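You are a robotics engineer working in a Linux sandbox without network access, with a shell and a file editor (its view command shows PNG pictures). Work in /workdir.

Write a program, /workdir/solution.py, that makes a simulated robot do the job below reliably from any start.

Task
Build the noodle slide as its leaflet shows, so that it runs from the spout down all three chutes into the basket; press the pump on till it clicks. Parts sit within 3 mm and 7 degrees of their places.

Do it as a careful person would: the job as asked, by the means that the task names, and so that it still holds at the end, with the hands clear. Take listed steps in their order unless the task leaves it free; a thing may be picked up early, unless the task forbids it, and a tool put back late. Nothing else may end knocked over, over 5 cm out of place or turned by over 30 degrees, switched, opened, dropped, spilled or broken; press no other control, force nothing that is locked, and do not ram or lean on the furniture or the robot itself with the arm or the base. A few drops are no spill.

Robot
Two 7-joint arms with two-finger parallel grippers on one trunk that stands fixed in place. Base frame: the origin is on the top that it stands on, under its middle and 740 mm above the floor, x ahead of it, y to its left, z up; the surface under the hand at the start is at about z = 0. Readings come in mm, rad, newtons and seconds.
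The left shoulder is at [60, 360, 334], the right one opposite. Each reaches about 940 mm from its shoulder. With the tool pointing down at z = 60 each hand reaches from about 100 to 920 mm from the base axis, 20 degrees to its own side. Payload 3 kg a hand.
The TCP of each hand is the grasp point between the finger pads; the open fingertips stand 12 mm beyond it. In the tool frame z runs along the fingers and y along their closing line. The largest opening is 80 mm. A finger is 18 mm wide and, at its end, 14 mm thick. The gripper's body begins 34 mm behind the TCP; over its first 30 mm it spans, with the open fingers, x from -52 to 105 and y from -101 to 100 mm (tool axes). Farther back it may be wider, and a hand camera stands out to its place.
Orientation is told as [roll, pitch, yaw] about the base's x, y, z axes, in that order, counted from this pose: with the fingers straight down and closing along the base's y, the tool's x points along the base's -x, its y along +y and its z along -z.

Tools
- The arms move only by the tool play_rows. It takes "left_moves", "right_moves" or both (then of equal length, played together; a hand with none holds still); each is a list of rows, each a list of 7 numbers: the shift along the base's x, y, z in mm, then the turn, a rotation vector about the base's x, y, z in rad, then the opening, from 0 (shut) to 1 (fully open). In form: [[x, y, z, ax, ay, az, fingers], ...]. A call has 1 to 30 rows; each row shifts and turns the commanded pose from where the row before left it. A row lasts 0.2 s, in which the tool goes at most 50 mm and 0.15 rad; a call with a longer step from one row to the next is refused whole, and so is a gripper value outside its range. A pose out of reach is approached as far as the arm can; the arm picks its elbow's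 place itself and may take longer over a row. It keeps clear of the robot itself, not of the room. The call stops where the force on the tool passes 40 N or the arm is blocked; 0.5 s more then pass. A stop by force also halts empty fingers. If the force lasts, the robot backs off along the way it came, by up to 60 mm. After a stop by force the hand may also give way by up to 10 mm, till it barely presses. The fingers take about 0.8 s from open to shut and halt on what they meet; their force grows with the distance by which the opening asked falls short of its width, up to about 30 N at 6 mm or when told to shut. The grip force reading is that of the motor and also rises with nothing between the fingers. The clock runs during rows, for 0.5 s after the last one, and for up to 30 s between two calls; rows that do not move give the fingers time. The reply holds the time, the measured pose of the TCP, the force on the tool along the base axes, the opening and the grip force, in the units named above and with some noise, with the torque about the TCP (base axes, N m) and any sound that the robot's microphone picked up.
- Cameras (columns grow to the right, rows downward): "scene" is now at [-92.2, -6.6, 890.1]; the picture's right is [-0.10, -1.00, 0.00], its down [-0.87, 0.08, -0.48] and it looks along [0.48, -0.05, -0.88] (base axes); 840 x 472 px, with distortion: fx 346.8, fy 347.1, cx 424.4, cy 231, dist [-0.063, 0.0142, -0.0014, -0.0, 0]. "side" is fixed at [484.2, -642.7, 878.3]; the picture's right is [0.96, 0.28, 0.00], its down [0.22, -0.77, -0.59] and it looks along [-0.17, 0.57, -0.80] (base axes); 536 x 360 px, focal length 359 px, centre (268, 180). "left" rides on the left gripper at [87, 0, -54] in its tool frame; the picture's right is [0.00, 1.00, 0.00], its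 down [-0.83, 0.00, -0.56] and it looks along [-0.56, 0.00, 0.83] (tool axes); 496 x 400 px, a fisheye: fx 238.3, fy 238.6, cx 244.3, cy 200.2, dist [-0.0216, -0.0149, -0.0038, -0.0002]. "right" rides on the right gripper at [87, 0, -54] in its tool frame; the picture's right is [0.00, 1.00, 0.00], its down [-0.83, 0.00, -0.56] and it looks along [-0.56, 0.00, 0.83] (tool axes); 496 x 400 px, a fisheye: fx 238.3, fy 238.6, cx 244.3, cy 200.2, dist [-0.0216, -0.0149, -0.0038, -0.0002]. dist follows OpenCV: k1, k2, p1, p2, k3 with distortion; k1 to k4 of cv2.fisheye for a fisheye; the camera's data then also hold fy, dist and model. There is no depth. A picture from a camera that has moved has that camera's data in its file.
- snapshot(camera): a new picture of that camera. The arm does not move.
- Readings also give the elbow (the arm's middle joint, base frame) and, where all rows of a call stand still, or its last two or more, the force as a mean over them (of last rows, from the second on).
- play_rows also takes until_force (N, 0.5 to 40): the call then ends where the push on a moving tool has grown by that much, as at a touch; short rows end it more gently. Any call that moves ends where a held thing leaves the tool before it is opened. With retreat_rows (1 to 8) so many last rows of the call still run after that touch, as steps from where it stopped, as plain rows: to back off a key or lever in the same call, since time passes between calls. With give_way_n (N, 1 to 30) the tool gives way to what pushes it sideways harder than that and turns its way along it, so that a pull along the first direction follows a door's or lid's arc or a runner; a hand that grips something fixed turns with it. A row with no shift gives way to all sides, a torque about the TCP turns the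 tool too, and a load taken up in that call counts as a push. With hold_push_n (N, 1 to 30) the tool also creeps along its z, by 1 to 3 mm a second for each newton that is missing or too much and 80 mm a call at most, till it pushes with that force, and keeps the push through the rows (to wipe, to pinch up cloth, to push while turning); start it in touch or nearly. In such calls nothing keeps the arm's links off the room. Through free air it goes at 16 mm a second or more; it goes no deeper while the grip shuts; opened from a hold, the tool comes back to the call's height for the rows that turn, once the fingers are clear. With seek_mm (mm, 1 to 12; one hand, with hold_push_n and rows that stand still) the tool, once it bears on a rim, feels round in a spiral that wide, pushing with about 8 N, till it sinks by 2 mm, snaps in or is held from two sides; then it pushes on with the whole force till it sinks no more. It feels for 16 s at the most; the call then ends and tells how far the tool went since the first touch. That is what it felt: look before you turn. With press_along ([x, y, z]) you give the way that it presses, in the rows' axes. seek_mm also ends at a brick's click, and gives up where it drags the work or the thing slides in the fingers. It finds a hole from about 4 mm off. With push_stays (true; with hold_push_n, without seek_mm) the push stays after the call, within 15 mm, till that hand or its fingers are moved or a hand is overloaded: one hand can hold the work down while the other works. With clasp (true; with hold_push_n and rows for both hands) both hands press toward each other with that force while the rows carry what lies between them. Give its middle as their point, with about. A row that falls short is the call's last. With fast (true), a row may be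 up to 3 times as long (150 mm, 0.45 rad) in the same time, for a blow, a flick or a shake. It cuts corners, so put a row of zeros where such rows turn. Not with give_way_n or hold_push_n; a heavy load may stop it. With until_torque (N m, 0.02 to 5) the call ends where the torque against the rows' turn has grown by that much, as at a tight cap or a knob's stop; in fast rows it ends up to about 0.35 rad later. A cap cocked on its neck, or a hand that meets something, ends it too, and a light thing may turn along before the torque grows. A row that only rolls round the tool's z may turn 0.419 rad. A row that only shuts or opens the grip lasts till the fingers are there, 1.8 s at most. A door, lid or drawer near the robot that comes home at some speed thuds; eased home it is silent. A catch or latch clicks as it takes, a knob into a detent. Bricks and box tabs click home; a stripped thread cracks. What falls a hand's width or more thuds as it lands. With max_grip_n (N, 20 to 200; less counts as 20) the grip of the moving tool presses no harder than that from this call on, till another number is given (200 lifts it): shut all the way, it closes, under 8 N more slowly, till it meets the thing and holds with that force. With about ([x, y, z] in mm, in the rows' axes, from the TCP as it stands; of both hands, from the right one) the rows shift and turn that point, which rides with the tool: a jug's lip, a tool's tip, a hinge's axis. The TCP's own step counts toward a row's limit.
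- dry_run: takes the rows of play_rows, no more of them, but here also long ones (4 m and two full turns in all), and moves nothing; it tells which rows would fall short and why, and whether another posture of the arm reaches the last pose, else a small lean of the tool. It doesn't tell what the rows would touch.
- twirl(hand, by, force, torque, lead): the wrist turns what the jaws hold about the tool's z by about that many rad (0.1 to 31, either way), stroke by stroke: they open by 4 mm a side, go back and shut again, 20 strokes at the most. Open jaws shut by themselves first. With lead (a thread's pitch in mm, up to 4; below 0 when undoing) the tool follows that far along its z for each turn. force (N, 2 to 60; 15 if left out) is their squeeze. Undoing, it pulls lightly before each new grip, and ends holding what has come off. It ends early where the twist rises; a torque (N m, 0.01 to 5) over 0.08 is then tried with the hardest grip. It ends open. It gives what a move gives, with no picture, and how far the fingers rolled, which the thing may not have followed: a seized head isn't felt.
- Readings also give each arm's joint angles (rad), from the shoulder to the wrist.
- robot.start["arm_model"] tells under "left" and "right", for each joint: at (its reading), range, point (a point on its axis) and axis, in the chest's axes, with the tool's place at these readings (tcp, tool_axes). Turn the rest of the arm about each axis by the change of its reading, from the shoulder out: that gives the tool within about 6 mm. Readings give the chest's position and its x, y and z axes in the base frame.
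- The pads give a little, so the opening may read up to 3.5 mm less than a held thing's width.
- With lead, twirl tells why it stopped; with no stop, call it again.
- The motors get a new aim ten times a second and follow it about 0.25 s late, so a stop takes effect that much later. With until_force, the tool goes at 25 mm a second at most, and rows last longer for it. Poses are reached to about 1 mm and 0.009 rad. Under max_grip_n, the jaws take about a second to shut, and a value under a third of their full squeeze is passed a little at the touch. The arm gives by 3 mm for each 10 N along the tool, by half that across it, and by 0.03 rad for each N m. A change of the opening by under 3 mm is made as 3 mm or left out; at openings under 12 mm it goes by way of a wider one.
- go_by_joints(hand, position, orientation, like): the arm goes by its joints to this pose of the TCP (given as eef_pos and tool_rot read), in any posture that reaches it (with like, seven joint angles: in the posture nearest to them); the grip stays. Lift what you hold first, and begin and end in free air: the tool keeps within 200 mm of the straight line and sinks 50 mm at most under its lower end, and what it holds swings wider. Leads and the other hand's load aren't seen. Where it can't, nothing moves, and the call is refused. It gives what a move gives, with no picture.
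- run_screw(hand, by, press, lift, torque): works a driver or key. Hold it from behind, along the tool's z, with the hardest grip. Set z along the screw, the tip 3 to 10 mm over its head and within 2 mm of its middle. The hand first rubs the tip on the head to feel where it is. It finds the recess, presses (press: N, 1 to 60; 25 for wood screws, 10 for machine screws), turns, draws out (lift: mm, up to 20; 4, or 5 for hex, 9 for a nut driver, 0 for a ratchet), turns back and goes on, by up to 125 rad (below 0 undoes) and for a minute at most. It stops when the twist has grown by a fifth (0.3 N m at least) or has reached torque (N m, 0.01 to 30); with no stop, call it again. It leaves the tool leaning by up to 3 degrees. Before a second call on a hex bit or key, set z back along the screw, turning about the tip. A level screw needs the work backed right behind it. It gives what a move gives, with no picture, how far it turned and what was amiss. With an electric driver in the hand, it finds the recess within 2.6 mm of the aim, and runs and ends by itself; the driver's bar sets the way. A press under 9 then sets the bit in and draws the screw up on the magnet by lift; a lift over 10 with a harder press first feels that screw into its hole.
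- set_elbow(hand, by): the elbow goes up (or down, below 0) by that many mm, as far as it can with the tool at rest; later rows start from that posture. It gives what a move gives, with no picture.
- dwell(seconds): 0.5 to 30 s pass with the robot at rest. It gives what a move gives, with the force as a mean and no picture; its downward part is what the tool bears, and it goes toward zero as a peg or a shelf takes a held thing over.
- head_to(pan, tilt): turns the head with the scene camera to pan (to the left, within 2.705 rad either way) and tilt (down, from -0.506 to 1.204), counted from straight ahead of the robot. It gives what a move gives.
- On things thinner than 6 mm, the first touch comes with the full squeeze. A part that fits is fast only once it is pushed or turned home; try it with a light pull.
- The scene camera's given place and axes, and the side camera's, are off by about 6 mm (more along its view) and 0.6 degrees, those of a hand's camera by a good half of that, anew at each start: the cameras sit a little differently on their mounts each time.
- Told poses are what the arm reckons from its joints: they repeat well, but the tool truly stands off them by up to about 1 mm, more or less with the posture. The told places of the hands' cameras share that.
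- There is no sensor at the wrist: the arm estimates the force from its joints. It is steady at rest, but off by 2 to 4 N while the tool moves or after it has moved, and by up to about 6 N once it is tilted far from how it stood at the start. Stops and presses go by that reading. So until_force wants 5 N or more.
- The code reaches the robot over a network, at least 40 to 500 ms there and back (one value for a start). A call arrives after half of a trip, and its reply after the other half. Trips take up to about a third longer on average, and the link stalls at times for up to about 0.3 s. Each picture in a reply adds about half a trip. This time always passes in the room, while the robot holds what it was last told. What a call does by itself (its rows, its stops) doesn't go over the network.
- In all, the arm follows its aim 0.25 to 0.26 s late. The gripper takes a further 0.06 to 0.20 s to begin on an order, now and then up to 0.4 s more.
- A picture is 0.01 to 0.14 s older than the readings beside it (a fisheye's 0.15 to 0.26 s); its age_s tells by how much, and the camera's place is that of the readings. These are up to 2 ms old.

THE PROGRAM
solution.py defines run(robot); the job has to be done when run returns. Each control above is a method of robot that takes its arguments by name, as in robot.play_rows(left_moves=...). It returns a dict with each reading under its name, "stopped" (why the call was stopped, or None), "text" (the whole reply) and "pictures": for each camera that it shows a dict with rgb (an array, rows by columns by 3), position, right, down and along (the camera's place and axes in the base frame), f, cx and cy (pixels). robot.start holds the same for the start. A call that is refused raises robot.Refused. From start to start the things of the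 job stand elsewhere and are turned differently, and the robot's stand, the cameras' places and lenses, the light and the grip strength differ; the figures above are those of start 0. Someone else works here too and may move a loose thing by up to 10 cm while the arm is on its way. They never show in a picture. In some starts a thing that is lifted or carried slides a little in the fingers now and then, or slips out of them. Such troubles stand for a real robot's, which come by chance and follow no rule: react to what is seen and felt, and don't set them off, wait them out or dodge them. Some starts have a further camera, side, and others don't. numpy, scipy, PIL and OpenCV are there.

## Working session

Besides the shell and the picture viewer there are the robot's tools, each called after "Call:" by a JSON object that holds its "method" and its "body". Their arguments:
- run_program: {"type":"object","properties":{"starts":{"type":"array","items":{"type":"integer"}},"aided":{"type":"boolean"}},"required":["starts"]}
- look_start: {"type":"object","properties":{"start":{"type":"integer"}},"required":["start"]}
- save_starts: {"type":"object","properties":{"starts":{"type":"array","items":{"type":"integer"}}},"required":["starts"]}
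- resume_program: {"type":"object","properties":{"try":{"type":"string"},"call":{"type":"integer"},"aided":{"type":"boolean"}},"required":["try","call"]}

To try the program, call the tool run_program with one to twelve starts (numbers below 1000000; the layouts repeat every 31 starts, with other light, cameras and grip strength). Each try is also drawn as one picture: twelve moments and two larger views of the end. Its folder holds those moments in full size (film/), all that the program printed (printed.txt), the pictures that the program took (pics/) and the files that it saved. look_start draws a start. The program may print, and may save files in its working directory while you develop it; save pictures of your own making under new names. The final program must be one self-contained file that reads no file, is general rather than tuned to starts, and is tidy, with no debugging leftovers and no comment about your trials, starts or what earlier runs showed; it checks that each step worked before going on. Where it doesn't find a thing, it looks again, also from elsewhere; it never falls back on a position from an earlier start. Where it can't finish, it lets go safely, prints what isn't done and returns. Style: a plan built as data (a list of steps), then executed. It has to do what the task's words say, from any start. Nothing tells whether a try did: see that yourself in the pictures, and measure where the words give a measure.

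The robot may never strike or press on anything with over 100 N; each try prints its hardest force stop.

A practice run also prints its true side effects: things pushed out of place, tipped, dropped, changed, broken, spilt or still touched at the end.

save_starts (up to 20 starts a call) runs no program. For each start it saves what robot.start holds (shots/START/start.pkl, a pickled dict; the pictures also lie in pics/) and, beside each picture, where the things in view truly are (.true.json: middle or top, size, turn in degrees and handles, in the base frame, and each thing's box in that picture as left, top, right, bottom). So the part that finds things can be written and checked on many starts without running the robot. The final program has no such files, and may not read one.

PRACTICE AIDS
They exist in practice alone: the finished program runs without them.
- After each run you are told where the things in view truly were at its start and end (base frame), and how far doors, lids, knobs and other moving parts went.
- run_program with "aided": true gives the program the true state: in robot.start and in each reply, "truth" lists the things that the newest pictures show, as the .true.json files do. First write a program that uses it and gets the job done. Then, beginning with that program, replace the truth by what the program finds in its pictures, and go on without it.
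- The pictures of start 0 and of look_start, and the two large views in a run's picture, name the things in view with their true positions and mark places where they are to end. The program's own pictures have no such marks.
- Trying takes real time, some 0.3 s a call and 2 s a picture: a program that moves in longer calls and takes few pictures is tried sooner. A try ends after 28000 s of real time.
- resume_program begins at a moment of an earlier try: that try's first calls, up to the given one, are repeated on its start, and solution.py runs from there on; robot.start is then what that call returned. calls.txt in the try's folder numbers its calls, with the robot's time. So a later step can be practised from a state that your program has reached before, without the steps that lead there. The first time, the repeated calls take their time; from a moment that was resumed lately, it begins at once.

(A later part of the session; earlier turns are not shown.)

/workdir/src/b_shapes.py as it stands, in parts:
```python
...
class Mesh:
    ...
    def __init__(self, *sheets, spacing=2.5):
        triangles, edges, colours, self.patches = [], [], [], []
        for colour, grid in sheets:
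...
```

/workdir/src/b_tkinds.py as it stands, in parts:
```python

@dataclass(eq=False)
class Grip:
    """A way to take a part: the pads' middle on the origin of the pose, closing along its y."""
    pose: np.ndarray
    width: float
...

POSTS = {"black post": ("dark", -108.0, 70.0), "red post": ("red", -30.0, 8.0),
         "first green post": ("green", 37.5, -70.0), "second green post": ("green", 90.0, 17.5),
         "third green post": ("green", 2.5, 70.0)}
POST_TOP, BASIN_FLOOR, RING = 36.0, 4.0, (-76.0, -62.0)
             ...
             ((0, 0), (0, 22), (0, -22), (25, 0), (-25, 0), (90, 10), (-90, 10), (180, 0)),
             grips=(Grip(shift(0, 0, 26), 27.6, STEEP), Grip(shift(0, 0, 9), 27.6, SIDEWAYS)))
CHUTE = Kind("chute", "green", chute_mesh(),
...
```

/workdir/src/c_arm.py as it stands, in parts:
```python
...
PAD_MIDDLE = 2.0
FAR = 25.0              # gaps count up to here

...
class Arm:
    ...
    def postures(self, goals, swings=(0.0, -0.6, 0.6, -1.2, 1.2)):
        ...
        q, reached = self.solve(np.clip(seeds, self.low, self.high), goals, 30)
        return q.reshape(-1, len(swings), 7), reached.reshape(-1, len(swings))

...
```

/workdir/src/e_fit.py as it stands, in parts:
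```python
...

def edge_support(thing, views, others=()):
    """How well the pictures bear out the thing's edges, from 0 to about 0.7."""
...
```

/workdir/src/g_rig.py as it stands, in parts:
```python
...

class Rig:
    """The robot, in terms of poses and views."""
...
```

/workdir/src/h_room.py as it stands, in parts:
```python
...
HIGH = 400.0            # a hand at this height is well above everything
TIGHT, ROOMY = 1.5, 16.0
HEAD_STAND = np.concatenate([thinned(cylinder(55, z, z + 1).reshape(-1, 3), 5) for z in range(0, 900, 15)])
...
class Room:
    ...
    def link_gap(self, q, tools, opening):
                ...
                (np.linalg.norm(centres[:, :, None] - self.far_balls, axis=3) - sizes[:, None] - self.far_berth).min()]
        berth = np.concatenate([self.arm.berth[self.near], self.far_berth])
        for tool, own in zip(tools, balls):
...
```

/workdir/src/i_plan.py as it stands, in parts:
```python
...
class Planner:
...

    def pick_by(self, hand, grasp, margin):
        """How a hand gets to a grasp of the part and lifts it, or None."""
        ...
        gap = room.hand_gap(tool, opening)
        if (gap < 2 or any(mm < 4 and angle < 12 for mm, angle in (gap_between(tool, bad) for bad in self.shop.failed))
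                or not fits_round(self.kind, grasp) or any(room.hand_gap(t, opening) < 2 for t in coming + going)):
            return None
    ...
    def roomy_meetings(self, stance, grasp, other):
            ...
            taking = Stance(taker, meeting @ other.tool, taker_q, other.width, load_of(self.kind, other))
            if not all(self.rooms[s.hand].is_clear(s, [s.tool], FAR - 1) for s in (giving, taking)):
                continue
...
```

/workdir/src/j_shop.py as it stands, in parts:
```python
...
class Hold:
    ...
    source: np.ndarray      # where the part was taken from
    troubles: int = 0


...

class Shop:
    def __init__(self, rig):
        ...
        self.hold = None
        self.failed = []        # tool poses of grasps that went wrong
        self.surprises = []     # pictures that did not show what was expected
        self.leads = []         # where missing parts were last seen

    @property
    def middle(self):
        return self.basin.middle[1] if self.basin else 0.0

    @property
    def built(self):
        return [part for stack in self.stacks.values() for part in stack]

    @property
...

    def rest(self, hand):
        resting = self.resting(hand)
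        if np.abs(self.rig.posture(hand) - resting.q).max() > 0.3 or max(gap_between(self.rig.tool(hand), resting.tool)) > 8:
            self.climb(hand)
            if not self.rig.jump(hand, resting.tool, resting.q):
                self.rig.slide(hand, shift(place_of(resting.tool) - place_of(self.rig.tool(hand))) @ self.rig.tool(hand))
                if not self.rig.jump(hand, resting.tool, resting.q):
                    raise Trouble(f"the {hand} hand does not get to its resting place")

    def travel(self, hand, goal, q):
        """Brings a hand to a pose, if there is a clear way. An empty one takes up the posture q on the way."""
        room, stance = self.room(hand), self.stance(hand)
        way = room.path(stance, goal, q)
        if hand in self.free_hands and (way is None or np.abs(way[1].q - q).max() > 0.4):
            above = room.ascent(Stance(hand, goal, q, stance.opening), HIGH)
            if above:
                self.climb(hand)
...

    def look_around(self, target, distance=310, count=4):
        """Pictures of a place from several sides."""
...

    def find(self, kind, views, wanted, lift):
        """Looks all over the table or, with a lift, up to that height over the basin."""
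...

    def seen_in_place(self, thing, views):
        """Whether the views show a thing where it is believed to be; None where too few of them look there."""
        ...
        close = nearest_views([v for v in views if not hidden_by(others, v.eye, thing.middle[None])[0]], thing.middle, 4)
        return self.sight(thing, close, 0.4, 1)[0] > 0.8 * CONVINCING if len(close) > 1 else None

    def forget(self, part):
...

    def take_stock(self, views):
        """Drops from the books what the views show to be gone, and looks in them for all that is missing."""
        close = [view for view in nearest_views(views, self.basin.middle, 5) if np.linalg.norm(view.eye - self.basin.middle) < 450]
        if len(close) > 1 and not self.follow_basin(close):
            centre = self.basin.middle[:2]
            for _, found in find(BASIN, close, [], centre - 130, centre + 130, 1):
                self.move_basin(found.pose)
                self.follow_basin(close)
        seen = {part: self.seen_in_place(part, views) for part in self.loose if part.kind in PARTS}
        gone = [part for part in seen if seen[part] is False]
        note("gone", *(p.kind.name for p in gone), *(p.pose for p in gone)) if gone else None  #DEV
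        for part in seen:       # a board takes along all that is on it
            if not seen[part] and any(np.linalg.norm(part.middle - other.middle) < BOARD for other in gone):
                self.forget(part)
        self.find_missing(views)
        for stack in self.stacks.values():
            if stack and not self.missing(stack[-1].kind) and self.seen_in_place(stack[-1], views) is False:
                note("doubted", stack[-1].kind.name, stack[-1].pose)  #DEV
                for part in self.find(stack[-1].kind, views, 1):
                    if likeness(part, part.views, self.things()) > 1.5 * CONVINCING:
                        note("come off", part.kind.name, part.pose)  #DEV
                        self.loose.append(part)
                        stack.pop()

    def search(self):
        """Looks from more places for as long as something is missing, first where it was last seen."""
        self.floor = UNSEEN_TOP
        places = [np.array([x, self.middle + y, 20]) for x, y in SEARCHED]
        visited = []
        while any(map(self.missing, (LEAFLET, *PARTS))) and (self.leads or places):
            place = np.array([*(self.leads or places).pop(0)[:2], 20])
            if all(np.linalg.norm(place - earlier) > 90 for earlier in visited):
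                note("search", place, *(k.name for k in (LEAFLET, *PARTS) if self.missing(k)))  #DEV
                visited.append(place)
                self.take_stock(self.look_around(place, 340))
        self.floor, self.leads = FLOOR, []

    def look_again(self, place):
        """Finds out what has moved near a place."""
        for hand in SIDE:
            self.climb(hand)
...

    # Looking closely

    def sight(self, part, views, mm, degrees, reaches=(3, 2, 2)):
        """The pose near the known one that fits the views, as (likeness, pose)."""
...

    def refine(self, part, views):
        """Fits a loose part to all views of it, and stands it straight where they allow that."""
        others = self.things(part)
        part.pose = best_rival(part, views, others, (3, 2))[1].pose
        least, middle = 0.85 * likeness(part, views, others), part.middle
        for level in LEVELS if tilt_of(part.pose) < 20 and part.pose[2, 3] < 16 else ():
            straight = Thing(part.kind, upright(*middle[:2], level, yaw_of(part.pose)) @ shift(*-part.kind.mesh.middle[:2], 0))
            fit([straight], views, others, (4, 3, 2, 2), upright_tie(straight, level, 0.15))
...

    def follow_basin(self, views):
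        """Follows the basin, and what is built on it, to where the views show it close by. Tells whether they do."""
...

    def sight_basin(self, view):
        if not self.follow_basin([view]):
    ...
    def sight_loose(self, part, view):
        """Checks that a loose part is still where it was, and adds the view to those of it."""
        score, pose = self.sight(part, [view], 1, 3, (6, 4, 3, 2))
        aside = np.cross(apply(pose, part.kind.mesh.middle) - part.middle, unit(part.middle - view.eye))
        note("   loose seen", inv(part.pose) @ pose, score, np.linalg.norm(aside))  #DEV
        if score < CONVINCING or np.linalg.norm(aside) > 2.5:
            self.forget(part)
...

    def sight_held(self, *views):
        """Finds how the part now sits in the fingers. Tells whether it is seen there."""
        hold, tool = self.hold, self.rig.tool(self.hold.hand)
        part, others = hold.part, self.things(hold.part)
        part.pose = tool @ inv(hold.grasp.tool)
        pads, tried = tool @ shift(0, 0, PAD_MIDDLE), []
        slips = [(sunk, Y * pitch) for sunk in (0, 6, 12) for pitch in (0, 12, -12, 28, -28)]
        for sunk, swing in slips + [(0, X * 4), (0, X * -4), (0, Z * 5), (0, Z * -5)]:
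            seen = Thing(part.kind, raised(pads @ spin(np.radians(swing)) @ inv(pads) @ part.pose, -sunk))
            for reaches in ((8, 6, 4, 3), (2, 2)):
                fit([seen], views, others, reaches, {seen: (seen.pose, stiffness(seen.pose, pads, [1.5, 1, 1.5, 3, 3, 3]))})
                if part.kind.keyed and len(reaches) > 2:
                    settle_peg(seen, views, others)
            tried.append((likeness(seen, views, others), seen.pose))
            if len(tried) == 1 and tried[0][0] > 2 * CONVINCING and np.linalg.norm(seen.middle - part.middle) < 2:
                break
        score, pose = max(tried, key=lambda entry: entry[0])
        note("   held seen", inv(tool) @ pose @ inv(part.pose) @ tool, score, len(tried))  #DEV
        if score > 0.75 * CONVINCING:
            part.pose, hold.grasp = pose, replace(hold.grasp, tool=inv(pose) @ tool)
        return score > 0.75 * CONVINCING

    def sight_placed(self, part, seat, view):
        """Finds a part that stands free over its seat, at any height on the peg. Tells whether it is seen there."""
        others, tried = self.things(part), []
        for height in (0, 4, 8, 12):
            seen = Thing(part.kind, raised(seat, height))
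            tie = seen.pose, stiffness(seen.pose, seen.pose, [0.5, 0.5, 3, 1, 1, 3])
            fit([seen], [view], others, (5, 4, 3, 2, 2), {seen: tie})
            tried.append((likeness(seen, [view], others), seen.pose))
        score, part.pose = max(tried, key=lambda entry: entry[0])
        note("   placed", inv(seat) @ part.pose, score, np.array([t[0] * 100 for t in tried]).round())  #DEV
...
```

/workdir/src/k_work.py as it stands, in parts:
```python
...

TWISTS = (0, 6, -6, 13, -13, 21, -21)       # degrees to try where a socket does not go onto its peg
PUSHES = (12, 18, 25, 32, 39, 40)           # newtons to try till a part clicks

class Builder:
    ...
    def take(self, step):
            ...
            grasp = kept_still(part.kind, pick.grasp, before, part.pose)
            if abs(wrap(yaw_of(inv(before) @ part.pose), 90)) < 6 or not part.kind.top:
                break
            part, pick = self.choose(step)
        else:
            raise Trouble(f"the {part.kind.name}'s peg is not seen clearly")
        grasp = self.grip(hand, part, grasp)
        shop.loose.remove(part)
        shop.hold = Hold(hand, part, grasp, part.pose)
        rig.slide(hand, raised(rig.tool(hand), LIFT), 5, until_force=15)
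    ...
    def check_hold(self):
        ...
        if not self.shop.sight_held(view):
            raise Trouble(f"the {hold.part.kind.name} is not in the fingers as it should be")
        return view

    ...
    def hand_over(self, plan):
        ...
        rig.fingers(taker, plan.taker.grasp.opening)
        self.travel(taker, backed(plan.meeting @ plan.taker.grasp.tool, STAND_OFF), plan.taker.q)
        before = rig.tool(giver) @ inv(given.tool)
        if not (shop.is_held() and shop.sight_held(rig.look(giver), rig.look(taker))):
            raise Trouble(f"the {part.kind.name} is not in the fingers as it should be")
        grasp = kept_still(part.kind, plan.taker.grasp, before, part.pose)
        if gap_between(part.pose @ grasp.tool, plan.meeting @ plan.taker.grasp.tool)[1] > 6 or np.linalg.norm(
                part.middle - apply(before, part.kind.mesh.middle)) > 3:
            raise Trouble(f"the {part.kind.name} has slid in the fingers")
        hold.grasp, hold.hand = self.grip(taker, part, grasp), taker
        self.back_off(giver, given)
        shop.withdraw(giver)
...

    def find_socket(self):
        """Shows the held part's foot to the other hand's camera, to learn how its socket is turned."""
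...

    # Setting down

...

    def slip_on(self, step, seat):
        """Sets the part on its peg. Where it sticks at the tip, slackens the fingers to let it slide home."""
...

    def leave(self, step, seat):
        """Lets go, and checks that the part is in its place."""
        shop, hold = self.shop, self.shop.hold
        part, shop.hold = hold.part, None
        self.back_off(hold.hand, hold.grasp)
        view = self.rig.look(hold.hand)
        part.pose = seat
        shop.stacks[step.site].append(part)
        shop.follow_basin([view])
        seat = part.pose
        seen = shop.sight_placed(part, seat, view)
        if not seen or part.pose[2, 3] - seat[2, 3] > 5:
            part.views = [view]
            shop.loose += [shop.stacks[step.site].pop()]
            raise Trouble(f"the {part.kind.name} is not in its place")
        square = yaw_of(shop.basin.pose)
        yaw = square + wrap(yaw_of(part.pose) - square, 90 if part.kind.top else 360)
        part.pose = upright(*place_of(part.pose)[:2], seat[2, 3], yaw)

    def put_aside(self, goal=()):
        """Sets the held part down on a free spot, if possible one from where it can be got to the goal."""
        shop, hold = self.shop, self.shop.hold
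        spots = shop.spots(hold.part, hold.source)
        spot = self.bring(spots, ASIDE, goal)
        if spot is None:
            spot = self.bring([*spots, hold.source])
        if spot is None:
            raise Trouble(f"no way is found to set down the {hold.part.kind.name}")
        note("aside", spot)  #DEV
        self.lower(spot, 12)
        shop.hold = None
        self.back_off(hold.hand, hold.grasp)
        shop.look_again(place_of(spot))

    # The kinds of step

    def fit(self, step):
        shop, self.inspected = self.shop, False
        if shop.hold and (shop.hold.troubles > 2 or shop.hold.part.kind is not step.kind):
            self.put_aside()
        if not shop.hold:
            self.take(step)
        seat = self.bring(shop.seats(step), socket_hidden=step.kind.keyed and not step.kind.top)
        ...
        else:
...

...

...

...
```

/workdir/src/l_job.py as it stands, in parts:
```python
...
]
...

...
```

```bash
cd /workdir && export OMP_NUM_THREADS=1 OPENBLAS_NUM_THREADS=1; cat > v6.py <<'EOF'
import dev
from rp import *
ims=[]
old=Shop.follow_basin
def fb(self,views):
    o=self.things(self.basin);e=[match_edges(v,self.basin,o,2) for v in views]
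    print(REC[0].n,'len',[None if x is None else round(x.length.sum()) for x in e],'edge %.2f like %.2f'%(edge_support(self.basin,views,o),likeness(self.basin,views,o)),[(round(float(a),1),int(b)) for a,b in [colour_share(self.basin,c,q,views,o) for c,q in BASIN.mesh.patches[:1]]])
    if len(views)==1: ims.append(draw(views[0],self.things()))
    return old(self,views)
Shop.follow_basin=fb
for run,a,b in (('020_start67',366,379),('020_start35',355,372),('020_start35',390,409),('020_start35',71,90)): replay(run,a,b)
save('a.png',grid(ims,4))
EOF
python v6.py
```

```text
378 len [274] edge 0.24 like 0.02 [(0.8, 3)]
fit chute (third green post): the basin is not where it was
log ends
367 len [469] edge 0.34 like 0.34 [(11.9, 17)]
log ends
402 len [527] edge 0.19 like 0.14 [(5.3, 15)]
log ends
82 len [2386] edge 0.23 like 0.23 [(22.5, 25)]
log ends
```

View /workdir/tmp/a.png

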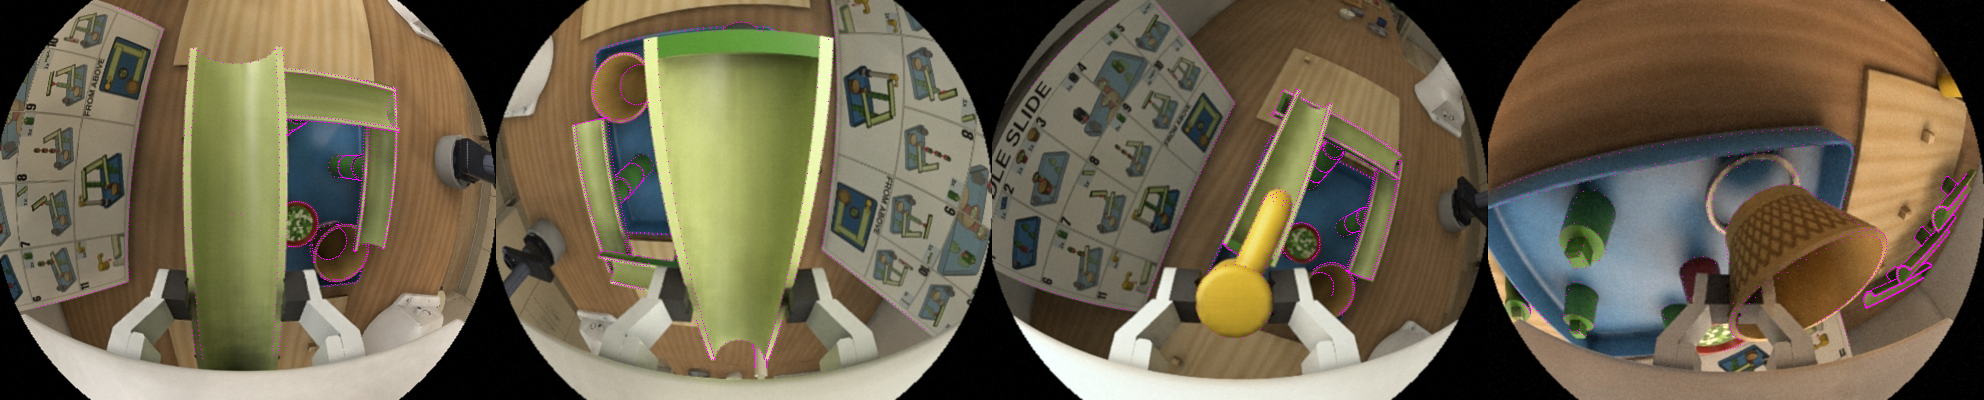

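```bash
cd /workdir && cat > /tmp/ed5.py <<'EOF'
from sub import *
sub('b_shapes','''        triangles, edges, colours, self.patches = [], [], [], []''','''        self.sheets, self.patches = sheets, []
        triangles, edges, colours = [], [], []''')
redef('j_shop','    def follow_basin(','    def sight_basin(','''    def slide(self):
        """The basin and all that is built on it, as one thing."""
        sheets = [(colour, apply(inv(self.basin.pose) @ thing.pose, grid))
                  for thing in (self.basin, *self.built) for colour, grid in thing.kind.mesh.sheets]
        return Thing(replace(BASIN, mesh=Mesh(*sheets, spacing=3.5)), self.basin.pose)

    def follow_basin(self, views):
        """Follows the basin, and what is built on it, to where the views show it close by. Tells whether they do."""
        seen, others = self.slide(), self.things(self.basin, *self.built)
        guess = upright(*place_of(seen.pose)[:2], 0, yaw_of(seen.pose))
        fit([seen], views, others, (5, 3, 2, 2), {seen: (guess, stiffness(guess, guess, [20, 20, 0.7, 0.15, 0.15, 10]))})
        score = edge_support(seen, views, others)
        note("   basin seen", inv(self.basin.pose) @ seen.pose, score)  #DEV
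        if score > CONVINCING:
            self.move_basin(seen.pose)
        return score > CONVINCING

''')
sub('k_work','''        part, shop.hold = hold.part, None
        self.back_off(hold.hand, hold.grasp)
        view = self.rig.look(hold.hand)
        part.pose = seat
        shop.stacks[step.site].append(part)
        shop.follow_basin([view])
        seat = part.pose
        seen = shop.sight_placed(part, seat, view)
        if not seen or part.pose[2, 3] - seat[2, 3] > 5:
            part.views = [view]
            shop.loose += [shop.stacks[step.site].pop()]
            raise Trouble(f"the {part.kind.name} is not in its place")
''','''        part, shop.hold = hold.part, None
        self.back_off(hold.hand, hold.grasp)
        part.pose, part.views = seat, [self.rig.look(hold.hand)]
        shop.loose.append(part)
        shop.follow_basin(part.views)
        seat = self.nearest_seat(step, seat)
        if not shop.sight_placed(part, seat, *part.views) or part.pose[2, 3] - seat[2, 3] > 4:
            raise Trouble(f"the {part.kind.name} is not in its place")
        self.enter(step, part, seat)

    def enter(self, step, part, seat):
        """Books a loose part as built."""
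        shop = self.shop
        shop.loose.remove(part)
        shop.stacks[step.site].append(part)
''')
EOF
python /tmp/ed5.py; export OMP_NUM_THREADS=1 OPENBLAS_NUM_THREADS=1; cat > v6.py <<'EOF'
import dev
from rp import *
old=Shop.follow_basin
def fb(self,views):
    t0=time.process_time();b=self.basin.pose;r=old(self,views);line=dev.NOTES[-1]+' %.1fs  wrong:'%(time.process_time()-t0);keep=self.basin.pose
    for d in ((12,0,0),(0,12,0),(-30,10,0),(8,-8,0),(50,50,0),(4,0,0),(0,-4,0)):
        self.move_basin(shift(d)@keep);old(self,views);line+=' %s/%.1f'%(dev.NOTES[-1][-4:],np.linalg.norm(place_of(self.basin.pose)-place_of(keep)));
    self.move_basin(keep);print(line)
    return r
Shop.follow_basin=fb
for run,a,b in (('020_start67',366,379),('020_start35',355,373),('020_start35',390,410),('020_start35',71,91),('020_start35',213,235),('020_start42',215,233)): replay(run,a,b)
EOF
python v6.py
```

```text
378    basin seen <0.5 0.3 0.2|0.1 0.1 0.3> 0.36 0.1s  wrong: 0.19/12.6 0.19/10.5 0.07/31.6 0.11/11.3 0.08/70.7 0.37/0.1 0.36/0.0
log ends
367    basin seen <0.5 -1.4 0.4|0.0 0.0 -0.1> 0.38 0.1s  wrong: 0.18/11.0 0.17/10.8 0.09/31.6 0.20/3.2 0.09/70.7 0.39/0.0 0.38/0.1
diverged at 373: play_rows for snapshot
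402    basin seen <-1.0 -1.7 0.6|-0.2 0.0 -0.4> 0.35 0.1s  wrong: 0.15/12.0 0.24/9.9 0.12/31.6 0.13/11.3 0.07/70.7 0.37/0.1 0.35/0.1
diverged at 407: play_rows for snapshot
82    basin seen <0.3 -0.3 0.2|0.0 -0.1 0.2> 0.27 0.1s  wrong: 0.14/12.0 0.14/12.0 0.10/31.6 0.11/11.3 0.09/70.7 0.22/1.7 0.27/0.0
91    basin seen <0.3 0.1 0.2|-0.0 0.0 -0.1> 0.28 0.1s  wrong: 0.20/11.7 0.16/12.0 0.12/31.6 0.12/11.3 0.09/70.7 0.28/1.1 0.27/0.2
log ends
226    basin seen <-0.1 -0.0 0.1|0.0 0.0 0.1> 0.28 0.1s  wrong: 0.10/12.0 0.18/12.3 0.07/31.6 0.08/11.3 0.08/70.7 0.16/4.0 0.28/0.0
diverged at 232: snapshot for play_rows
227    basin seen <-1.0 0.5 0.4|0.0 -0.0 -0.3> 0.28 0.1s  wrong: 0.10/12.0 0.14/12.0 0.07/31.6 0.10/11.3 0.06/70.7 0.27/0.2 0.27/0.2
diverged at 233: play_rows for snapshot
```

```bash
cd /workdir && grep -h "REFUSED" runs/020*/notes.txt | cut -c1-260 | sort -k2 | uniq -f1 -c | head; cat > /tmp/ed6.py <<'EOF'
from sub import *
# tied fits
sub('e_fit','''def edge_support(''','''def fit_near(kind, guess, views, others, reaches, sigmas, about=None):
    """A thing of the kind, fitted while tied to a guessed pose by sigmas along the axes of about (or its own)."""
    thing = Thing(kind, guess)
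    fit([thing], views, others, reaches, {thing: (guess, stiffness(guess, guess if about is None else about, sigmas))})
    return thing


def edge_support(''')
redef('j_shop','    def sight(self, part','    def refine(','')
sub('j_shop','''        return self.sight(thing, close, 0.4, 1)[0] > 0.8 * CONVINCING if len(close) > 1 else None
''','''        if len(close) < 2:
            return None
        seen = fit_near(thing.kind, thing.pose, close, others, (3, 2, 2), [0.4, 0.4, 0.4, 1, 1, 1])
        return likeness(seen, close, others) > CONVINCING
''')
redef('j_shop','    def follow_basin(','    def sight_basin(','''    def follow_basin(self, views):
        """Follows the basin, and what is built on it, to where the views show it close by. Tells whether they do."""
        slide, others, tried = self.slide(), self.things(self.basin, *self.built), []
        for x, y in ((0, 0), (7, 0), (-7, 0), (0, 7), (0, -7)):
            guess = upright(*place_of(slide.pose)[:2] + [x, y], 0, yaw_of(slide.pose))
            seen = fit_near(slide.kind, guess, views, others, (5, 3, 2, 2), [20, 20, 0.7, 0.15, 0.15, 10])
            tried.append((edge_support(seen, views, others), seen.pose))
        score, pose = likeliest(tried)
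        note("   basin seen", inv(self.basin.pose) @ pose, score)  #DEV
        if score > CONVINCING:
            self.move_basin(pose)
        return score > CONVINCING

''')
sub('j_shop','''class Shop:''','''def likeliest(tried):
    """Of some (score, pose), the first, which is the expected one, unless another is clearly better."""
    best = max(tried, key=lambda entry: entry[0])
    return best if best[0] > 1.15 * tried[0][0] else tried[0]


def is_at(part, seat):
    """Whether a part is in this seat, leaving aside how a round one is turned."""
    distance, angle = gap_between(seat, part.pose)
    return distance < 2.5 and tilt_of(part.pose) < 4 and (part.kind.round_body or angle < 6)


class Shop:''')
sub('j_shop','''        score, pose = self.sight(part, [view], 1, 3, (6, 4, 3, 2))
        aside = np.cross(apply(pose, part.kind.mesh.middle) - part.middle, unit(part.middle - view.eye))
        note("   loose seen", inv(part.pose) @ pose, score, np.linalg.norm(aside))  #DEV
''','''        others = self.things(part)
        seen = fit_near(part.kind, part.pose, [view], others, (6, 4, 3, 2), [1, 1, 1, 3, 3, 3])
        score, aside = likeness(seen, [view], others), np.cross(seen.middle - part.middle, unit(part.middle - view.eye))
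        note("   loose seen", inv(part.pose) @ seen.pose, score, np.linalg.norm(aside))  #DEV
''')
redef('j_shop','    def sight_held(',None,'''    def sight_held(self, *views):
        """Finds how the part now sits in the fingers. Tells whether it is seen there."""
        hold, tool = self.hold, self.rig.tool(self.hold.hand)
        part, others = hold.part, self.things(hold.part)
        part.pose = tool @ inv(hold.grasp.tool)
        pads, tried = tool @ shift(0, 0, PAD_MIDDLE), []
        for enough, slips in SLIPS:
            for sunk, along, swing in slips:
                guess = raised(pads @ shift(along) @ spin(np.radians(swing)) @ inv(pads) @ part.pose, -sunk)
                seen = fit_near(part.kind, guess, views, others, (8, 6, 4, 3), [1.5, 1, 1.5, 3, 3, 3], pads)
                if part.kind.keyed:
                    settle_peg(seen, views, others)
                seen = fit_near(part.kind, seen.pose, views, others, (2, 2), [1.5, 1, 1.5, 3, 3, 3], pads)
                tried.append((likeness(seen, views, others), seen.pose))
            score, pose = likeliest(tried)
            if score > enough and (len(tried) > 1 or gap_between(pose, part.pose)[0] < 2):
                break
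        note("   held seen", inv(tool) @ pose @ inv(part.pose) @ tool, score, len(tried))  #DEV
        if score > CONVINCING:
            part.pose, hold.grasp = pose, replace(hold.grasp, tool=inv(pose) @ tool)
        return score > CONVINCING

    def sight_placed(self, part, seat, view):
        """Finds a part that stands free over its seat, at any height on the peg. Tells whether it is seen there."""
        others = self.things(part)
        tried = [fit_near(part.kind, raised(seat, height), [view], others, (5, 4, 3, 2, 2), [0.5, 0.5, 3, 1, 1, 3])
                 for height in (0, 4, 8, 12)]
        score, part.pose = max(((likeness(seen, [view], others), seen.pose) for seen in tried), key=lambda entry: entry[0])
        note("   placed", inv(seat) @ part.pose, score)  #DEV
        return score > CONVINCING
''')
sub('j_shop','''

@dataclass
class Hold:''','''
# How a part may have slipped in the fingers, as (mm down, mm along the tool's axes, degrees about them), in rounds
# that end at the likeness given.
SLIPS = ((2 * CONVINCING, [(0, 0 * X, 0 * Y)]),
         (CERTAIN, [(sunk, 0 * X, pitch * Y) for sunk in (0, 6, 12, 18) for pitch in (0, 12, -12, 28, -28)][1:]
          + [(0, 0 * X, swing) for swing in (4 * X, -4 * X, 5 * Z, -5 * Z)]),
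         (CONVINCING, [(0, x * X + z * Z, pitch * Y) for x in (0, -8, 8) for z in (0, 8, 16, -8)
                       for pitch in (0, 20, -20, 42, -42, 65, -65)]))


@dataclass
class Hold:''')
sub('j_shop','''    troubles: int = 0
''','''    doubtful: bool          # the holding hand's camera does not tell enough of how it sits
    troubles: int = 0
''')
# search over the basin
redef('j_shop','    def find(self, kind','    def seen_in_place','''    def find(self, kind, views, wanted, perched):
        """Looks all over the table and, for perched parts, on the slide: a list of (likeness, thing), best first."""
        x, reach = ((500, 750), 250) if kind is LEAFLET else ((60, 680), PARTS_REACH)
        feet = [Thing(FOOT, shift(*arm.shoulder[:2], 0)) for arm in self.rig.arms.values() if kind is RISER]
        known, centre = self.things() + feet, self.basin.middle[:2]
        found = find(kind, views, known, *np.column_stack([x, centre[1] + np.array([-reach, reach])]), wanted)
        if perched and kind in PARTS:
            found += find(kind, views, known, centre - 170, centre + 170, wanted, self.top)
        return sorted(found, key=lambda entry: -entry[0])

    def find_missing(self, views, least, perched=False):
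        """Enters the missing things that the views show with this likeness. Fainter ones are leads."""
        for kind in filter(self.missing, (LEAFLET, *PARTS)):
            for score, thing in self.find(kind, views, self.missing(kind), perched):
                if not self.missing(kind) or any(overlaps(thing, other) for other in self.loose):
                    continue
                if score < (least if len(thing.views) > 2 else CERTAIN):
                    note("faint", kind.name, thing.pose, score)  #DEV
                    self.leads.append(thing.middle)
                else:
                    self.loose.append(thing)
                    if kind in PARTS:
                        self.refine(thing, thing.views)

''')
sub('j_shop','''    @property
    def free_hands(self):''','''    @property
    def top(self):
        return max(thing.skin[:, 2].max() for thing in (self.basin, *self.built))

    @property
    def free_hands(self):''')
redef('j_shop','    def take_stock(','    # Looking closely','''    def take_stock(self, views):
        """Drops from the books what the views show to be gone, and looks in them for all that is missing."""
        centre = self.basin.middle
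        close = [view for view in nearest_views(views, centre, 5) if np.linalg.norm(view.eye - centre) < 520]
        if len(close) > 1 and not self.follow_basin(close):
            for _, found in find(BASIN, close, [], centre[:2] - 130, centre[:2] + 130, 1):
                self.move_basin(found.pose)
                self.follow_basin(close)
        seen = {part: self.seen_in_place(part, views) for part in self.loose if part.kind in PARTS}
        gone = [part for part in seen if seen[part] is False]
        note("gone", *(p.kind.name for p in gone), *(p.pose for p in gone)) if gone else None  #DEV
        for part in seen:       # a board takes along all that is on it
            if not seen[part] and any(np.linalg.norm(part.middle - other.middle) < BOARD for other in gone):
                self.forget(part)
        self.find_missing(views, CONVINCING, perched=len(close) > 1)
        for stack in self.stacks.values():
            if stack and not self.missing(stack[-1].kind) and self.seen_in_place(stack[-1], views) is False:
                self.recheck_top(stack, views)

    def recheck_top(self, stack, views):
        """Books a stack's top part as loose if the views clearly show it out of its place."""
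        top = stack.pop()
        note("doubted", top.kind.name, top.pose)  #DEV
        for score, part in self.find(top.kind, views, 1, perched=True)[:1]:
            if score > CERTAIN and not is_at(part, top.pose):
                note("come off", part.kind.name, part.pose)  #DEV
                self.loose.append(part)
                return
        stack.append(top)

    def look_into(self, place):
        """Pictures of a place on the table, or of the slide if that stands there."""
        if np.linalg.norm(place[:2] - self.basin.middle[:2]) < 150:
            return self.look_around(np.array([*place[:2], self.top / 2]), 260 + self.top / 3)
        return self.look_around(np.array([*place[:2], 20]), 320)

    def search(self):
        """Looks from more places for as long as something is missing, first where it was last seen."""
        self.floor = UNSEEN_TOP
        places = [np.array([x, self.middle + y]) for x, y in SEARCHED]
        visited = []
        while any(map(self.missing, (LEAFLET, *PARTS))) and (self.leads or places):
            place = (self.leads or places).pop(0)[:2]
            if all(np.linalg.norm(place - earlier) > 90 for earlier in visited):
                note("search", place, *(k.name for k in (LEAFLET, *PARTS) if self.missing(k)))  #DEV
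                visited.append(place)
                self.take_stock(self.look_into(place))
        self.floor, self.leads = FLOOR, []

    def look_again(self, place):
        """Finds out what has moved near a place."""
        for hand in SIDE:
            self.climb(hand)
        self.floor = UNSEEN_TOP
        views, self.surprises = self.surprises + self.look_into(place), []
        for part in self.strays:
            self.forget(part)
        self.strays = []
        self.take_stock(views)
        self.search()

''')
sub('j_shop','''        self.leads = []         # where missing parts were last seen
''','''        self.strays = []        # loose parts that are only about where they are booked
        self.leads = []         # where missing parts were last seen
''')
sub('j_shop','def look_around(self, target, distance=310, count=4):','def look_around(self, target, distance, count=4):')
sub('j_shop','''            self.forget(part)
            self.surprises.append(view)
''','''            self.strays.append(part)
            self.surprises.append(view)
''')
# resting
redef('j_shop','    def rest(self','    def travel(','''    def rest(self, hand):
        """Takes a hand up and to its resting place, if need be in stages."""
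        rig, arm, resting = self.rig, self.rig.arms[hand], self.resting(hand)
        if np.abs(rig.posture(hand) - resting.q).max() < 0.3 and max(gap_between(rig.tool(hand), resting.tool)) < 8:
            return
        self.climb(hand)
        for share in (0.5, 0.25, 0.5, 0.1, 0.3, 0.5):
            if rig.jump(hand, resting.tool, resting.q):
                return
            q = rig.posture(hand) + share * (resting.q - rig.posture(hand))
            stage = raised(arm.tools(q)[0], max(0.0, HIGH + 50 - arm.tools(q)[0, 2, 3]))
            if not rig.jump(hand, stage, arm.solve(q, stage, 20)[0][0]):
                rig.slide(hand, shift(share * (place_of(resting.tool) - place_of(rig.tool(hand)))) @ rig.tool(hand))
        raise Trouble(f"the {hand} hand does not get to its resting place")

''')
sub('c_arm','''        return q.reshape(-1, len(swings), 7)''','''        reached &= (np.abs(q[:, [0, 2]]) < MOST_SWING).all(axis=1)
        return q.reshape(-1, len(swings), 7)''')
sub('c_arm','''FAR = 25.0 ''','''MOST_SWING = 2.0        # rad; beyond it the shoulder is wound up, and few ways lead on
FAR = 25.0 ''')
sub('h_room','''        berth = np.concatenate([self.arm.berth[self.near], self.far_berth])''','''        berth = np.concatenate([self.arm.berth[self.near], self.far_berth + FAR_SHOULDER * self.near])''')
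sub('h_room','''TIGHT, ROOMY''','''FAR_SHOULDER = 45.0     # a hand is kept this much further off the other arm's shoulder than off its own
TIGHT, ROOMY''')
sub('b_tkinds','''             grips=(Grip(shift(0, 0, 26), 27.6, STEEP), Grip(shift(0, 0, 9), 27.6, SIDEWAYS)))''','''             grips=(Grip(shift(0, 0, 26), 27.6, STEEP), Grip(shift(0, 0, 9), 27.6, SIDEWAYS),
                    Grip(shift(0, 0, 17.85) @ turn(X, 90), 35.7, (0,), AWKWARD),
                    *(Grip(shift(27, 0, 28.2) @ turn(X, roll), 11.0, STEEP[:3], AWKWARD, False) for roll in range(0, 360, 30))))''')
# work
sub('g_rig','''class Rig:''','''class Unsure(Trouble):
    """The part is still held, but not as planned. Nothing else can have changed."""


class Rig:''')
sub('k_work','TWISTS = (0, 6, -6, 13, -13, 21, -21)       #','TWISTS = (0, 0, 7, -7, 14, -14)             #')
sub('k_work','''            if abs(wrap(yaw_of(inv(before) @ part.pose), 90)) < 6 or not part.kind.top:
                break
            part, pick = self.choose(step)
        else:
            raise Trouble(f"the {part.kind.name}'s peg is not seen clearly")
''','''            distance, angle = gap_between(before @ pick.grasp.tool, part.pose @ grasp.tool)
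            if distance < 5 and angle < 10 and (not part.kind.top or abs(wrap(yaw_of(inv(before) @ part.pose), 90)) < 6):
                break
            part, pick = self.choose(step)
        else:
            raise Trouble(f"the {part.kind.name} is not seen clearly")
''')
sub('k_work','Hold(hand, part, grasp, part.pose)','Hold(hand, part, grasp, part.pose, doubtful=part.kind.hides_socket)')
sub('b_tkinds','''

POSTS = {''','''
    @property
    def hides_socket(self):
        """Whether only a look from below tells how it is turned."""
        return self.keyed and not self.top


POSTS = {''')
sub('k_work','''            raise Trouble(f"the {hold.part.kind.name} is not in the fingers as it should be")
        return view''','''            raise Unsure(f"the {hold.part.kind.name} is not in the fingers as it should be")
        return view''')
sub('k_work','''        self.travel(taker, backed(plan.meeting @ plan.taker.grasp.tool, STAND_OFF), plan.taker.q)
''','''        waiting = backed(plan.meeting @ plan.taker.grasp.tool, STAND_OFF)
        postures = [plan.taker.q, *(q for _, q in shop.room(taker).postures(waiting, plan.taker.grasp.opening))]
        if not any(shop.travel(taker, waiting, q) for q in postures):
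            shop.failed.append(plan.meeting)
            raise Unsure(f"the {taker} hand finds no clear way to the {giver} one")
''')
sub('k_work','''            raise Trouble(f"the {part.kind.name} is not in the fingers as it should be")
        grasp = kept''','''            raise Unsure(f"the {part.kind.name} is not in the fingers as it should be")
        grasp = kept''')
sub('k_work','''            raise Trouble(f"the {part.kind.name} has slid in the fingers")
        hold.grasp, hold.hand = self.grip(taker, part, grasp), taker
''','''            shop.withdraw(taker)
            return
        hold.grasp, hold.hand = self.grip(taker, part, grasp), taker
        hold.doubtful = part.kind.hides_socket
''')
sub('i_plan','''        if (gap < 2 or any(mm < 4 and angle < 12 for mm, angle in (gap_between(tool, bad) for bad in self.shop.failed))
                or not fits_round(self.kind, grasp) or any(room.hand_gap(t, opening) < 2 for t in coming + going)):''','''        if (gap < 2 or self.has_failed(tool) or not fits_round(self.kind, grasp)
                or any(room.hand_gap(t, opening) < 2 for t in coming + going)):''')
sub('i_plan','''    def pick_by(''','''    def has_failed(self, pose):
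        return any(mm < 4 and angle < 12 for mm, angle in (gap_between(pose, bad) for bad in self.shop.failed))

    def pick_by(''')
sub('i_plan','''            if not all(self.rooms[s.hand].is_clear(s, [s.tool], FAR - 1) for s in (giving, taking)):''','''            if self.has_failed(meeting) or not all(self.rooms[s.hand].is_clear(s, [s.tool], FAR - 1) for s in (giving, taking)):''')
sub('j_shop','# tool poses of grasps that went wrong','# poses at which a grasp or a hand-over went wrong')
redef('k_work','    def find_socket(','    # Setting down','''    def examine(self):
        """Shows the held part's foot to the other hand's camera, to learn how it sits and how its socket is turned."""
        shop, hold = self.shop, self.shop.hold
        hand, viewer, side, part = hold.hand, OTHER[hold.hand], SIDE[hold.hand], hold.part
        for x, lean in ((430, 30), (360, 15), (480, 40)):
            room, stance = shop.room(hand), shop.stance(hand)
            shown = shift(x, np.clip(shop.middle, -100, 100) + 60 * side, 330) @ turn(X, -lean * side)
            tools = [shown @ turn(Z, yaw) @ hold.grasp.tool for yaw in range(0, 360, 45)]
            options = [(cost, tool, q) for tool in tools for cost, q in room.postures(tool, stance.opening, stance.q)[:1]]
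            if any(shop.travel(hand, tool, q) for _, tool, q in sorted(options, key=lambda entry: entry[0])):
                views = shop.look_at(viewer, place_of(shown), 150, 65 * side, -25)
                seen = views and shop.is_held() and shop.sight_held(self.rig.look(hand), *views)
                shop.withdraw(viewer)
                note("   socket", seen and settle_peg(Thing(part.kind, part.pose), views, []))  #DEV
                if not part.kind.hides_socket or (seen and settle_peg(Thing(part.kind, part.pose), views, []) > CONVINCING):
                    break
                self.check_hold()
        hold.doubtful = False

    def bring(self, seats, efforts=EFFORTS, goal=(), precise=False):
        """Gets the held part over one of the seats. Tells which, or None if it finds no way."""
        shop, hold = self.shop, self.shop.hold
        shop.rest(OTHER[hold.hand])
        for _ in range(6):
            planner = Planner(shop, hold.part, hold.part.pose, seats, goal)
            plan = planner.onward(shop.stance(hold.hand), hold.grasp, efforts)
            if plan is None:
                break
            if isinstance(plan, HandOver):
                self.hand_over(plan)
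            elif precise and hold.doubtful:
                self.examine()
            else:
                note("deliver", hold.hand, plan.seat @ hold.grasp.tool)  #DEV
                self.travel(hold.hand, raised(plan.seat @ hold.grasp.tool, HOVER), plan.q)
                return plan.seat
        return None

''')
redef('k_work','    def slip_on(','    def leave(','''    def slacken(self, seat):
        """Lets a part that sticks at its peg's tip find its way down between eased fingers. Tells whether it does."""
        shop, rig, hold = self.shop, self.rig, self.shop.hold
        hand, stuck = hold.hand, rig.tool(hold.hand)
        for depth, play in EASINGS:
            rig.slide(hand, raised(stuck, -depth), 1.5)
            rig.fingers(hand, hold.grasp.width + play)
            rig.slide(hand, raised(stuck, -depth - 1.5), 1.5)
            seen = shop.sight_placed(hold.part, seat, rig.look(hand))
            if seen and hold.part.pose[2, 3] - seat[2, 3] < 6:
                return True
        rig.slide(hand, stuck, 3)
        rig.fingers(hand, 0)
        return False

    def slip_on(self, step, seat):
        """Sets the part on its peg."""
        shop, rig, hold = self.shop, self.rig, self.shop.hold
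        hand, part = hold.hand, hold.part
        for twist in TWISTS:
            shop.sight_basin(self.check_hold())
            seat = self.nearest_seat(step, seat)
            if gap_between(seat, part.pose)[1] > 30 or tilt_of(part.pose) > 8:
                raise Unsure(f"the {part.kind.name} has slid in the fingers")
            if self.lower(seat @ turn(Z, twist)) < 3 or self.slacken(seat @ turn(Z, twist)):
                return seat
            rig.slide(hand, raised(rig.tool(hand), HOVER - PEG_LENGTH), 4)
        raise Unsure(f"the {part.kind.name} does not go onto its peg")

''')
sub('k_work','''PUSHES = ''','''EASINGS = ((1.5, 5), (3.0, 9))              # mm down and mm of play in the fingers to try there
PUSHES = ''')
sub('k_work','''            raise Trouble(f"the {part.kind.name} is not in its place")''','''            shop.strays.append(part)
            raise Trouble(f"the {part.kind.name} is not in its place")''')
redef('k_work','    def put_aside(','    def press(','''    def put_aside(self, goal=()):
        """Sets the held part down on a free spot, if possible one from where it can be got to the goal."""
        shop, rig, hold = self.shop, self.rig, self.shop.hold
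        spots = shop.spots(hold.part, hold.source)
        spot = self.bring(spots, ASIDE, goal)
        if spot is None:
            shop.rest(hold.hand)
            spot = self.bring([*spots, hold.source])
        note("aside", spot)  #DEV
        if spot is None:
            rig.slide(hold.hand, raised(rig.tool(hold.hand), 25 - rig.tool(hold.hand)[2, 3]), 5, until_force=7)
        else:
            self.lower(spot, 12)
        shop.hold = None
        self.back_off(hold.hand, hold.grasp)
        shop.look_again(place_of(rig.tool(hold.hand)))

    # The kinds of step

    def fit(self, step):
        shop, self.inspected = self.shop, False
        if shop.hold and (shop.hold.troubles > 3 or shop.hold.part.kind is not step.kind):
            self.put_aside()
        for part, seat in itertools.product(shop.loose, shop.seats(step)):
            if part.kind is step.kind and is_at(part, seat):
                return self.enter(step, part, seat)
        if not shop.hold:
            self.take(step)
        seat = self.bring(shop.seats(step), precise=True)
        if seat is None:
            return self.put_aside(shop.seats(step))
        return self.leave(step, self.slip_on(step, seat))

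''')
redef('k_work','    def recover(','def clicks(','''    def recover(self, trouble):
        """Gets the hands clear after some trouble, and finds out how things now stand."""
        shop, rig, hold = self.shop, self.rig, self.shop.hold
        place = place_of(rig.tool(hold.hand if hold else rig.last_moved))
        if hold and not shop.is_held():
            shop.hold = None
            rig.call("dwell", seconds=3)
        if gap_between(*map(rig.tool, SIDE))[0] < 250:
            shop.withdraw(shop.free_hands[0])
        if shop.hold:
            hold.troubles, hold.doubtful = hold.troubles + 1, True
            if isinstance(trouble, Unsure) and hold.troubles < 3:
                return
            shop.withdraw(hold.hand)
            place = shop.basin.middle
        shop.look_again(place)


''')
sub('k_work','''        self.shop.take_stock(self.shop.look_around(self.shop.basin.middle + 90 * Z, 360, 3))''','''        self.shop.take_stock(self.shop.look_into(self.shop.basin.middle))''')
redef('l_job','def carry_out(',None,'''def carry_out(builder):
    """Does the first step that is not done, for as long as there is one. Returns the steps that are left."""
    tries, trouble = collections.Counter(), None
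    while (left := [step for step in PLAN if not builder.is_done(step)]) and tries[left[0]] < MOST_TRIES:
        tries[left[0]] += 1
        try:
            if trouble:
                builder.recover(trouble)
            else:
                dump(builder.shop)  #DEV
                note("STEP", left[0], left[0].level)  #DEV
                getattr(builder, left[0].action)(left[0])
            trouble = None
        except Trouble as new:
            print(f"{left[0]}: {new}")
            note("TROUBLE", new)  #DEV
            trouble = new
    return left


def clear_hands(builder):
    """Sets down what is still held, and takes both hands away."""
    shop = builder.shop
    for _ in range(3):
        try:
            if shop.hold and shop.is_held():
                builder.put_aside()
            for hand in SIDE:
                shop.rest(hand)
                builder.rig.fingers(hand, MAX_OPENING)
            return
        except Trouble as trouble:
            print(f"clear the hands: {trouble}")


def run(robot):
    builder, left = Builder(Shop(Rig(robot))), PLAN
    try:
        builder.shop.survey()
        left = carry_out(builder)
        clear_hands(builder)
    except Trouble as trouble:
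        print(f"survey: {trouble}")
    print("Not done: " + ", ".join(map(str, left)) if left else "The slide is built.")
''')
sub('l_job','MOST_TRIES = 14 ','MOST_TRIES = 20 ')
EOF
python /tmp/ed6.py; python build.py; grep -n "self.sight(\|find_socket" src/*; export OMP_NUM_THREADS=1 OPENBLAS_NUM_THREADS=1; (python t13.py "[0,3,6,9,14,'020_start32','020_start58','020_start42:367']" > tmp/o1.txt 2>&1 &  python t13.py "[18,21,23,24,30,'020_start35','020_start44','020_start67']" > tmp/o2.txt 2>&1; wait); cat tmp/o1.txt tmp/o2.txt
```

```text
     10 501 REFUSED go_by_joints it found no way there; nothing moved
0 pu:r1 jo:r4 jo10:FAIL(190.7 -415.9 15.0 y-179.0 t90.0) ch:l1
3 pu2:FAIL(271.1 -401.5 28.6 y-120.8 t90.2) jo:r1 jo:r3 sp:l3
6 di0:FAIL(181.5 -244.2 14.1 y171.1 t68.8) pu:l1 jo:r1 jo:l1 jo:l1 jo:r1 ch:l2 sp:l0
9 ba:r0 pu:l1 jo:l1 jo:r3 jo:r3
14 pu:l1 jo:r1 jo:r2 ch:l0
020_start32 ba:r0 pu:l1 jo:r1 jo:l1 jo:r2 ri12:FAIL(111.2 260.3 23.7 y-149.3 t94.6)
020_start58 pu:r1 jo:r1 ri12:FAIL(59.5 245.9 20.7 y57.0 t91.9)
020_start42:367 sp13:FAIL(139.7 392.1 16.9 y84.0 t93.1)
18 pu:l1 jo:l1 jo:r3
21 di:r1 pu:l1 jo:r3 jo:r3 ch:l1
23 pu:l1 jo:l1 jo:r1 jo:r3 ch:l1
24 pu:l3 jo:l1 jo:r1 jo:la(jo 36s) jo:r1 jo:r3
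30 pu:r4 jo:r2 jo:l3
020_start35 pu:l1 jo:r1 jo:l2 sp:l0
020_start44 pu:l1 jo:l1 jo:l3 jo:r3
020_start67 pu:r1 jo:r2 ch:l2
```

```bash
cd /workdir && export OMP_NUM_THREADS=1 OPENBLAS_NUM_THREADS=1; cat > v7.py <<'EOF'
import dev
from t15 import *
for r,k in ((0,10),(3,2),(6,0),('020_start42:367',13)):
  for ms,fs in ((2.0,0),(3,45),(2.4,45)):
    dev.MOST_SWING=ms;dev.FAR_SHOULDER=fs
    shop,B,st=upto(r,k);NOTES.clear()
    if r==0: shop.loose=[p for p in shop.loose if p.kind is not JOINT or tilt_of(p.pose)>50]
    try: part,pick=B.choose(st);print(r,ms,fs,pick.hand,pick.q,NOTES[-1:],flush=True)
    except Trouble: print(r,ms,fs,'FAIL',flush=True)
EOF
python v7.py; python why.py "[('020_start42:367',13)]" 3
```

```text
0 2.0 0 left [ 0.98  1.29  0.68  0.85 -0.29  1.17 -1.61] ['effort 3']
0 3 45 FAIL
0 2.4 45 FAIL
3 2.0 0 left [ 1.16  0.82  0.15  1.65  0.11  0.24 -1.03] ['effort 3']
3 3 45 FAIL
3 2.4 45 FAIL
6 2.0 0 left [ 0.77  0.66  0.6   1.96 -0.42  0.64 -1.15] ['effort 1']
6 3 45 FAIL
6 2.4 45 FAIL
020_start42:367 2.0 0 FAIL
020_start42:367 3 45 FAIL
020_start42:367 2.4 45 FAIL
020_start42:367 fit spout (black post) (139.7 392.1 16.9 y84.0 t93.1) [155. 411.  12.]
     (147.9 394.8 22.8 y8.6 t15.6) lean 97 [-1.4   0.35  0.68  3.03  2.65  0.09 -3.25] slack 0.01 cloud inf(l2@[ 726. -202.  265.]) floor 101 bnd 118 far 581(l4-f1) own -83(b0) handfar 565(b8) 
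     (148.7 394.9 22.7 y7.6 t15.3) lean 90 [-1.12  0.33  0.7   3.04  2.34  0.03 -2.65] slack 0.00 cloud inf(l2@[ 726. -202.  265.]) floor 101 bnd 142 far 531(l4-f1) own -77(b1) handfar 567(b1) 
     (148.7 393.5 18.8 y7.4 t8.1) lean 90 [-1.11  0.35  0.23  2.99 -2.82  0.07  2.06] slack 0.02 cloud inf(l2@[ 726. -202.  265.]) floor 100 bnd 106 far 593(l2-f2) own -86(b1) handfar 555(b8) 
   left {'floor': 449, 'noIK': 38, 'links': 44, 'self': 5}
     (145.4 393.6 22.5 y9.4 t27.8) lean 120 [ 1.7   1.18 -0.25  1.06 -0.29  1.01  1.6 ] slack 0.47 cloud -48(l3@[ 28.  48. 420.]) floor 89 bnd 224 far -111(l5-f0) own 493(b10) handfar -103(b2) 
     (146.5 392.9 20.6 y7.2 t26.9) lean 120 [ 1.72  1.1  -0.28  1.24 -0.31  0.8   1.69] slack 0.38 cloud -50(l2@[-28. -48. 390.]) floor 88 bnd 221 far -131(l5-f0) own 491(b10) handfar -103(b1) 
     (145.6 392.0 22.5 y5.0 t27.8) lean 120 [ 1.75  1.05 -0.31  1.38 -0.33  0.6   1.79] slack 0.29 cloud -52(l2@[-28. -48. 405.]) floor 89 bnd 216 far -145(l5-f0) own 478(b10) handfar -103(b1) 
   right {'floor': 449, 'links': 66, 'noIK': 16, 'self': 5}
```

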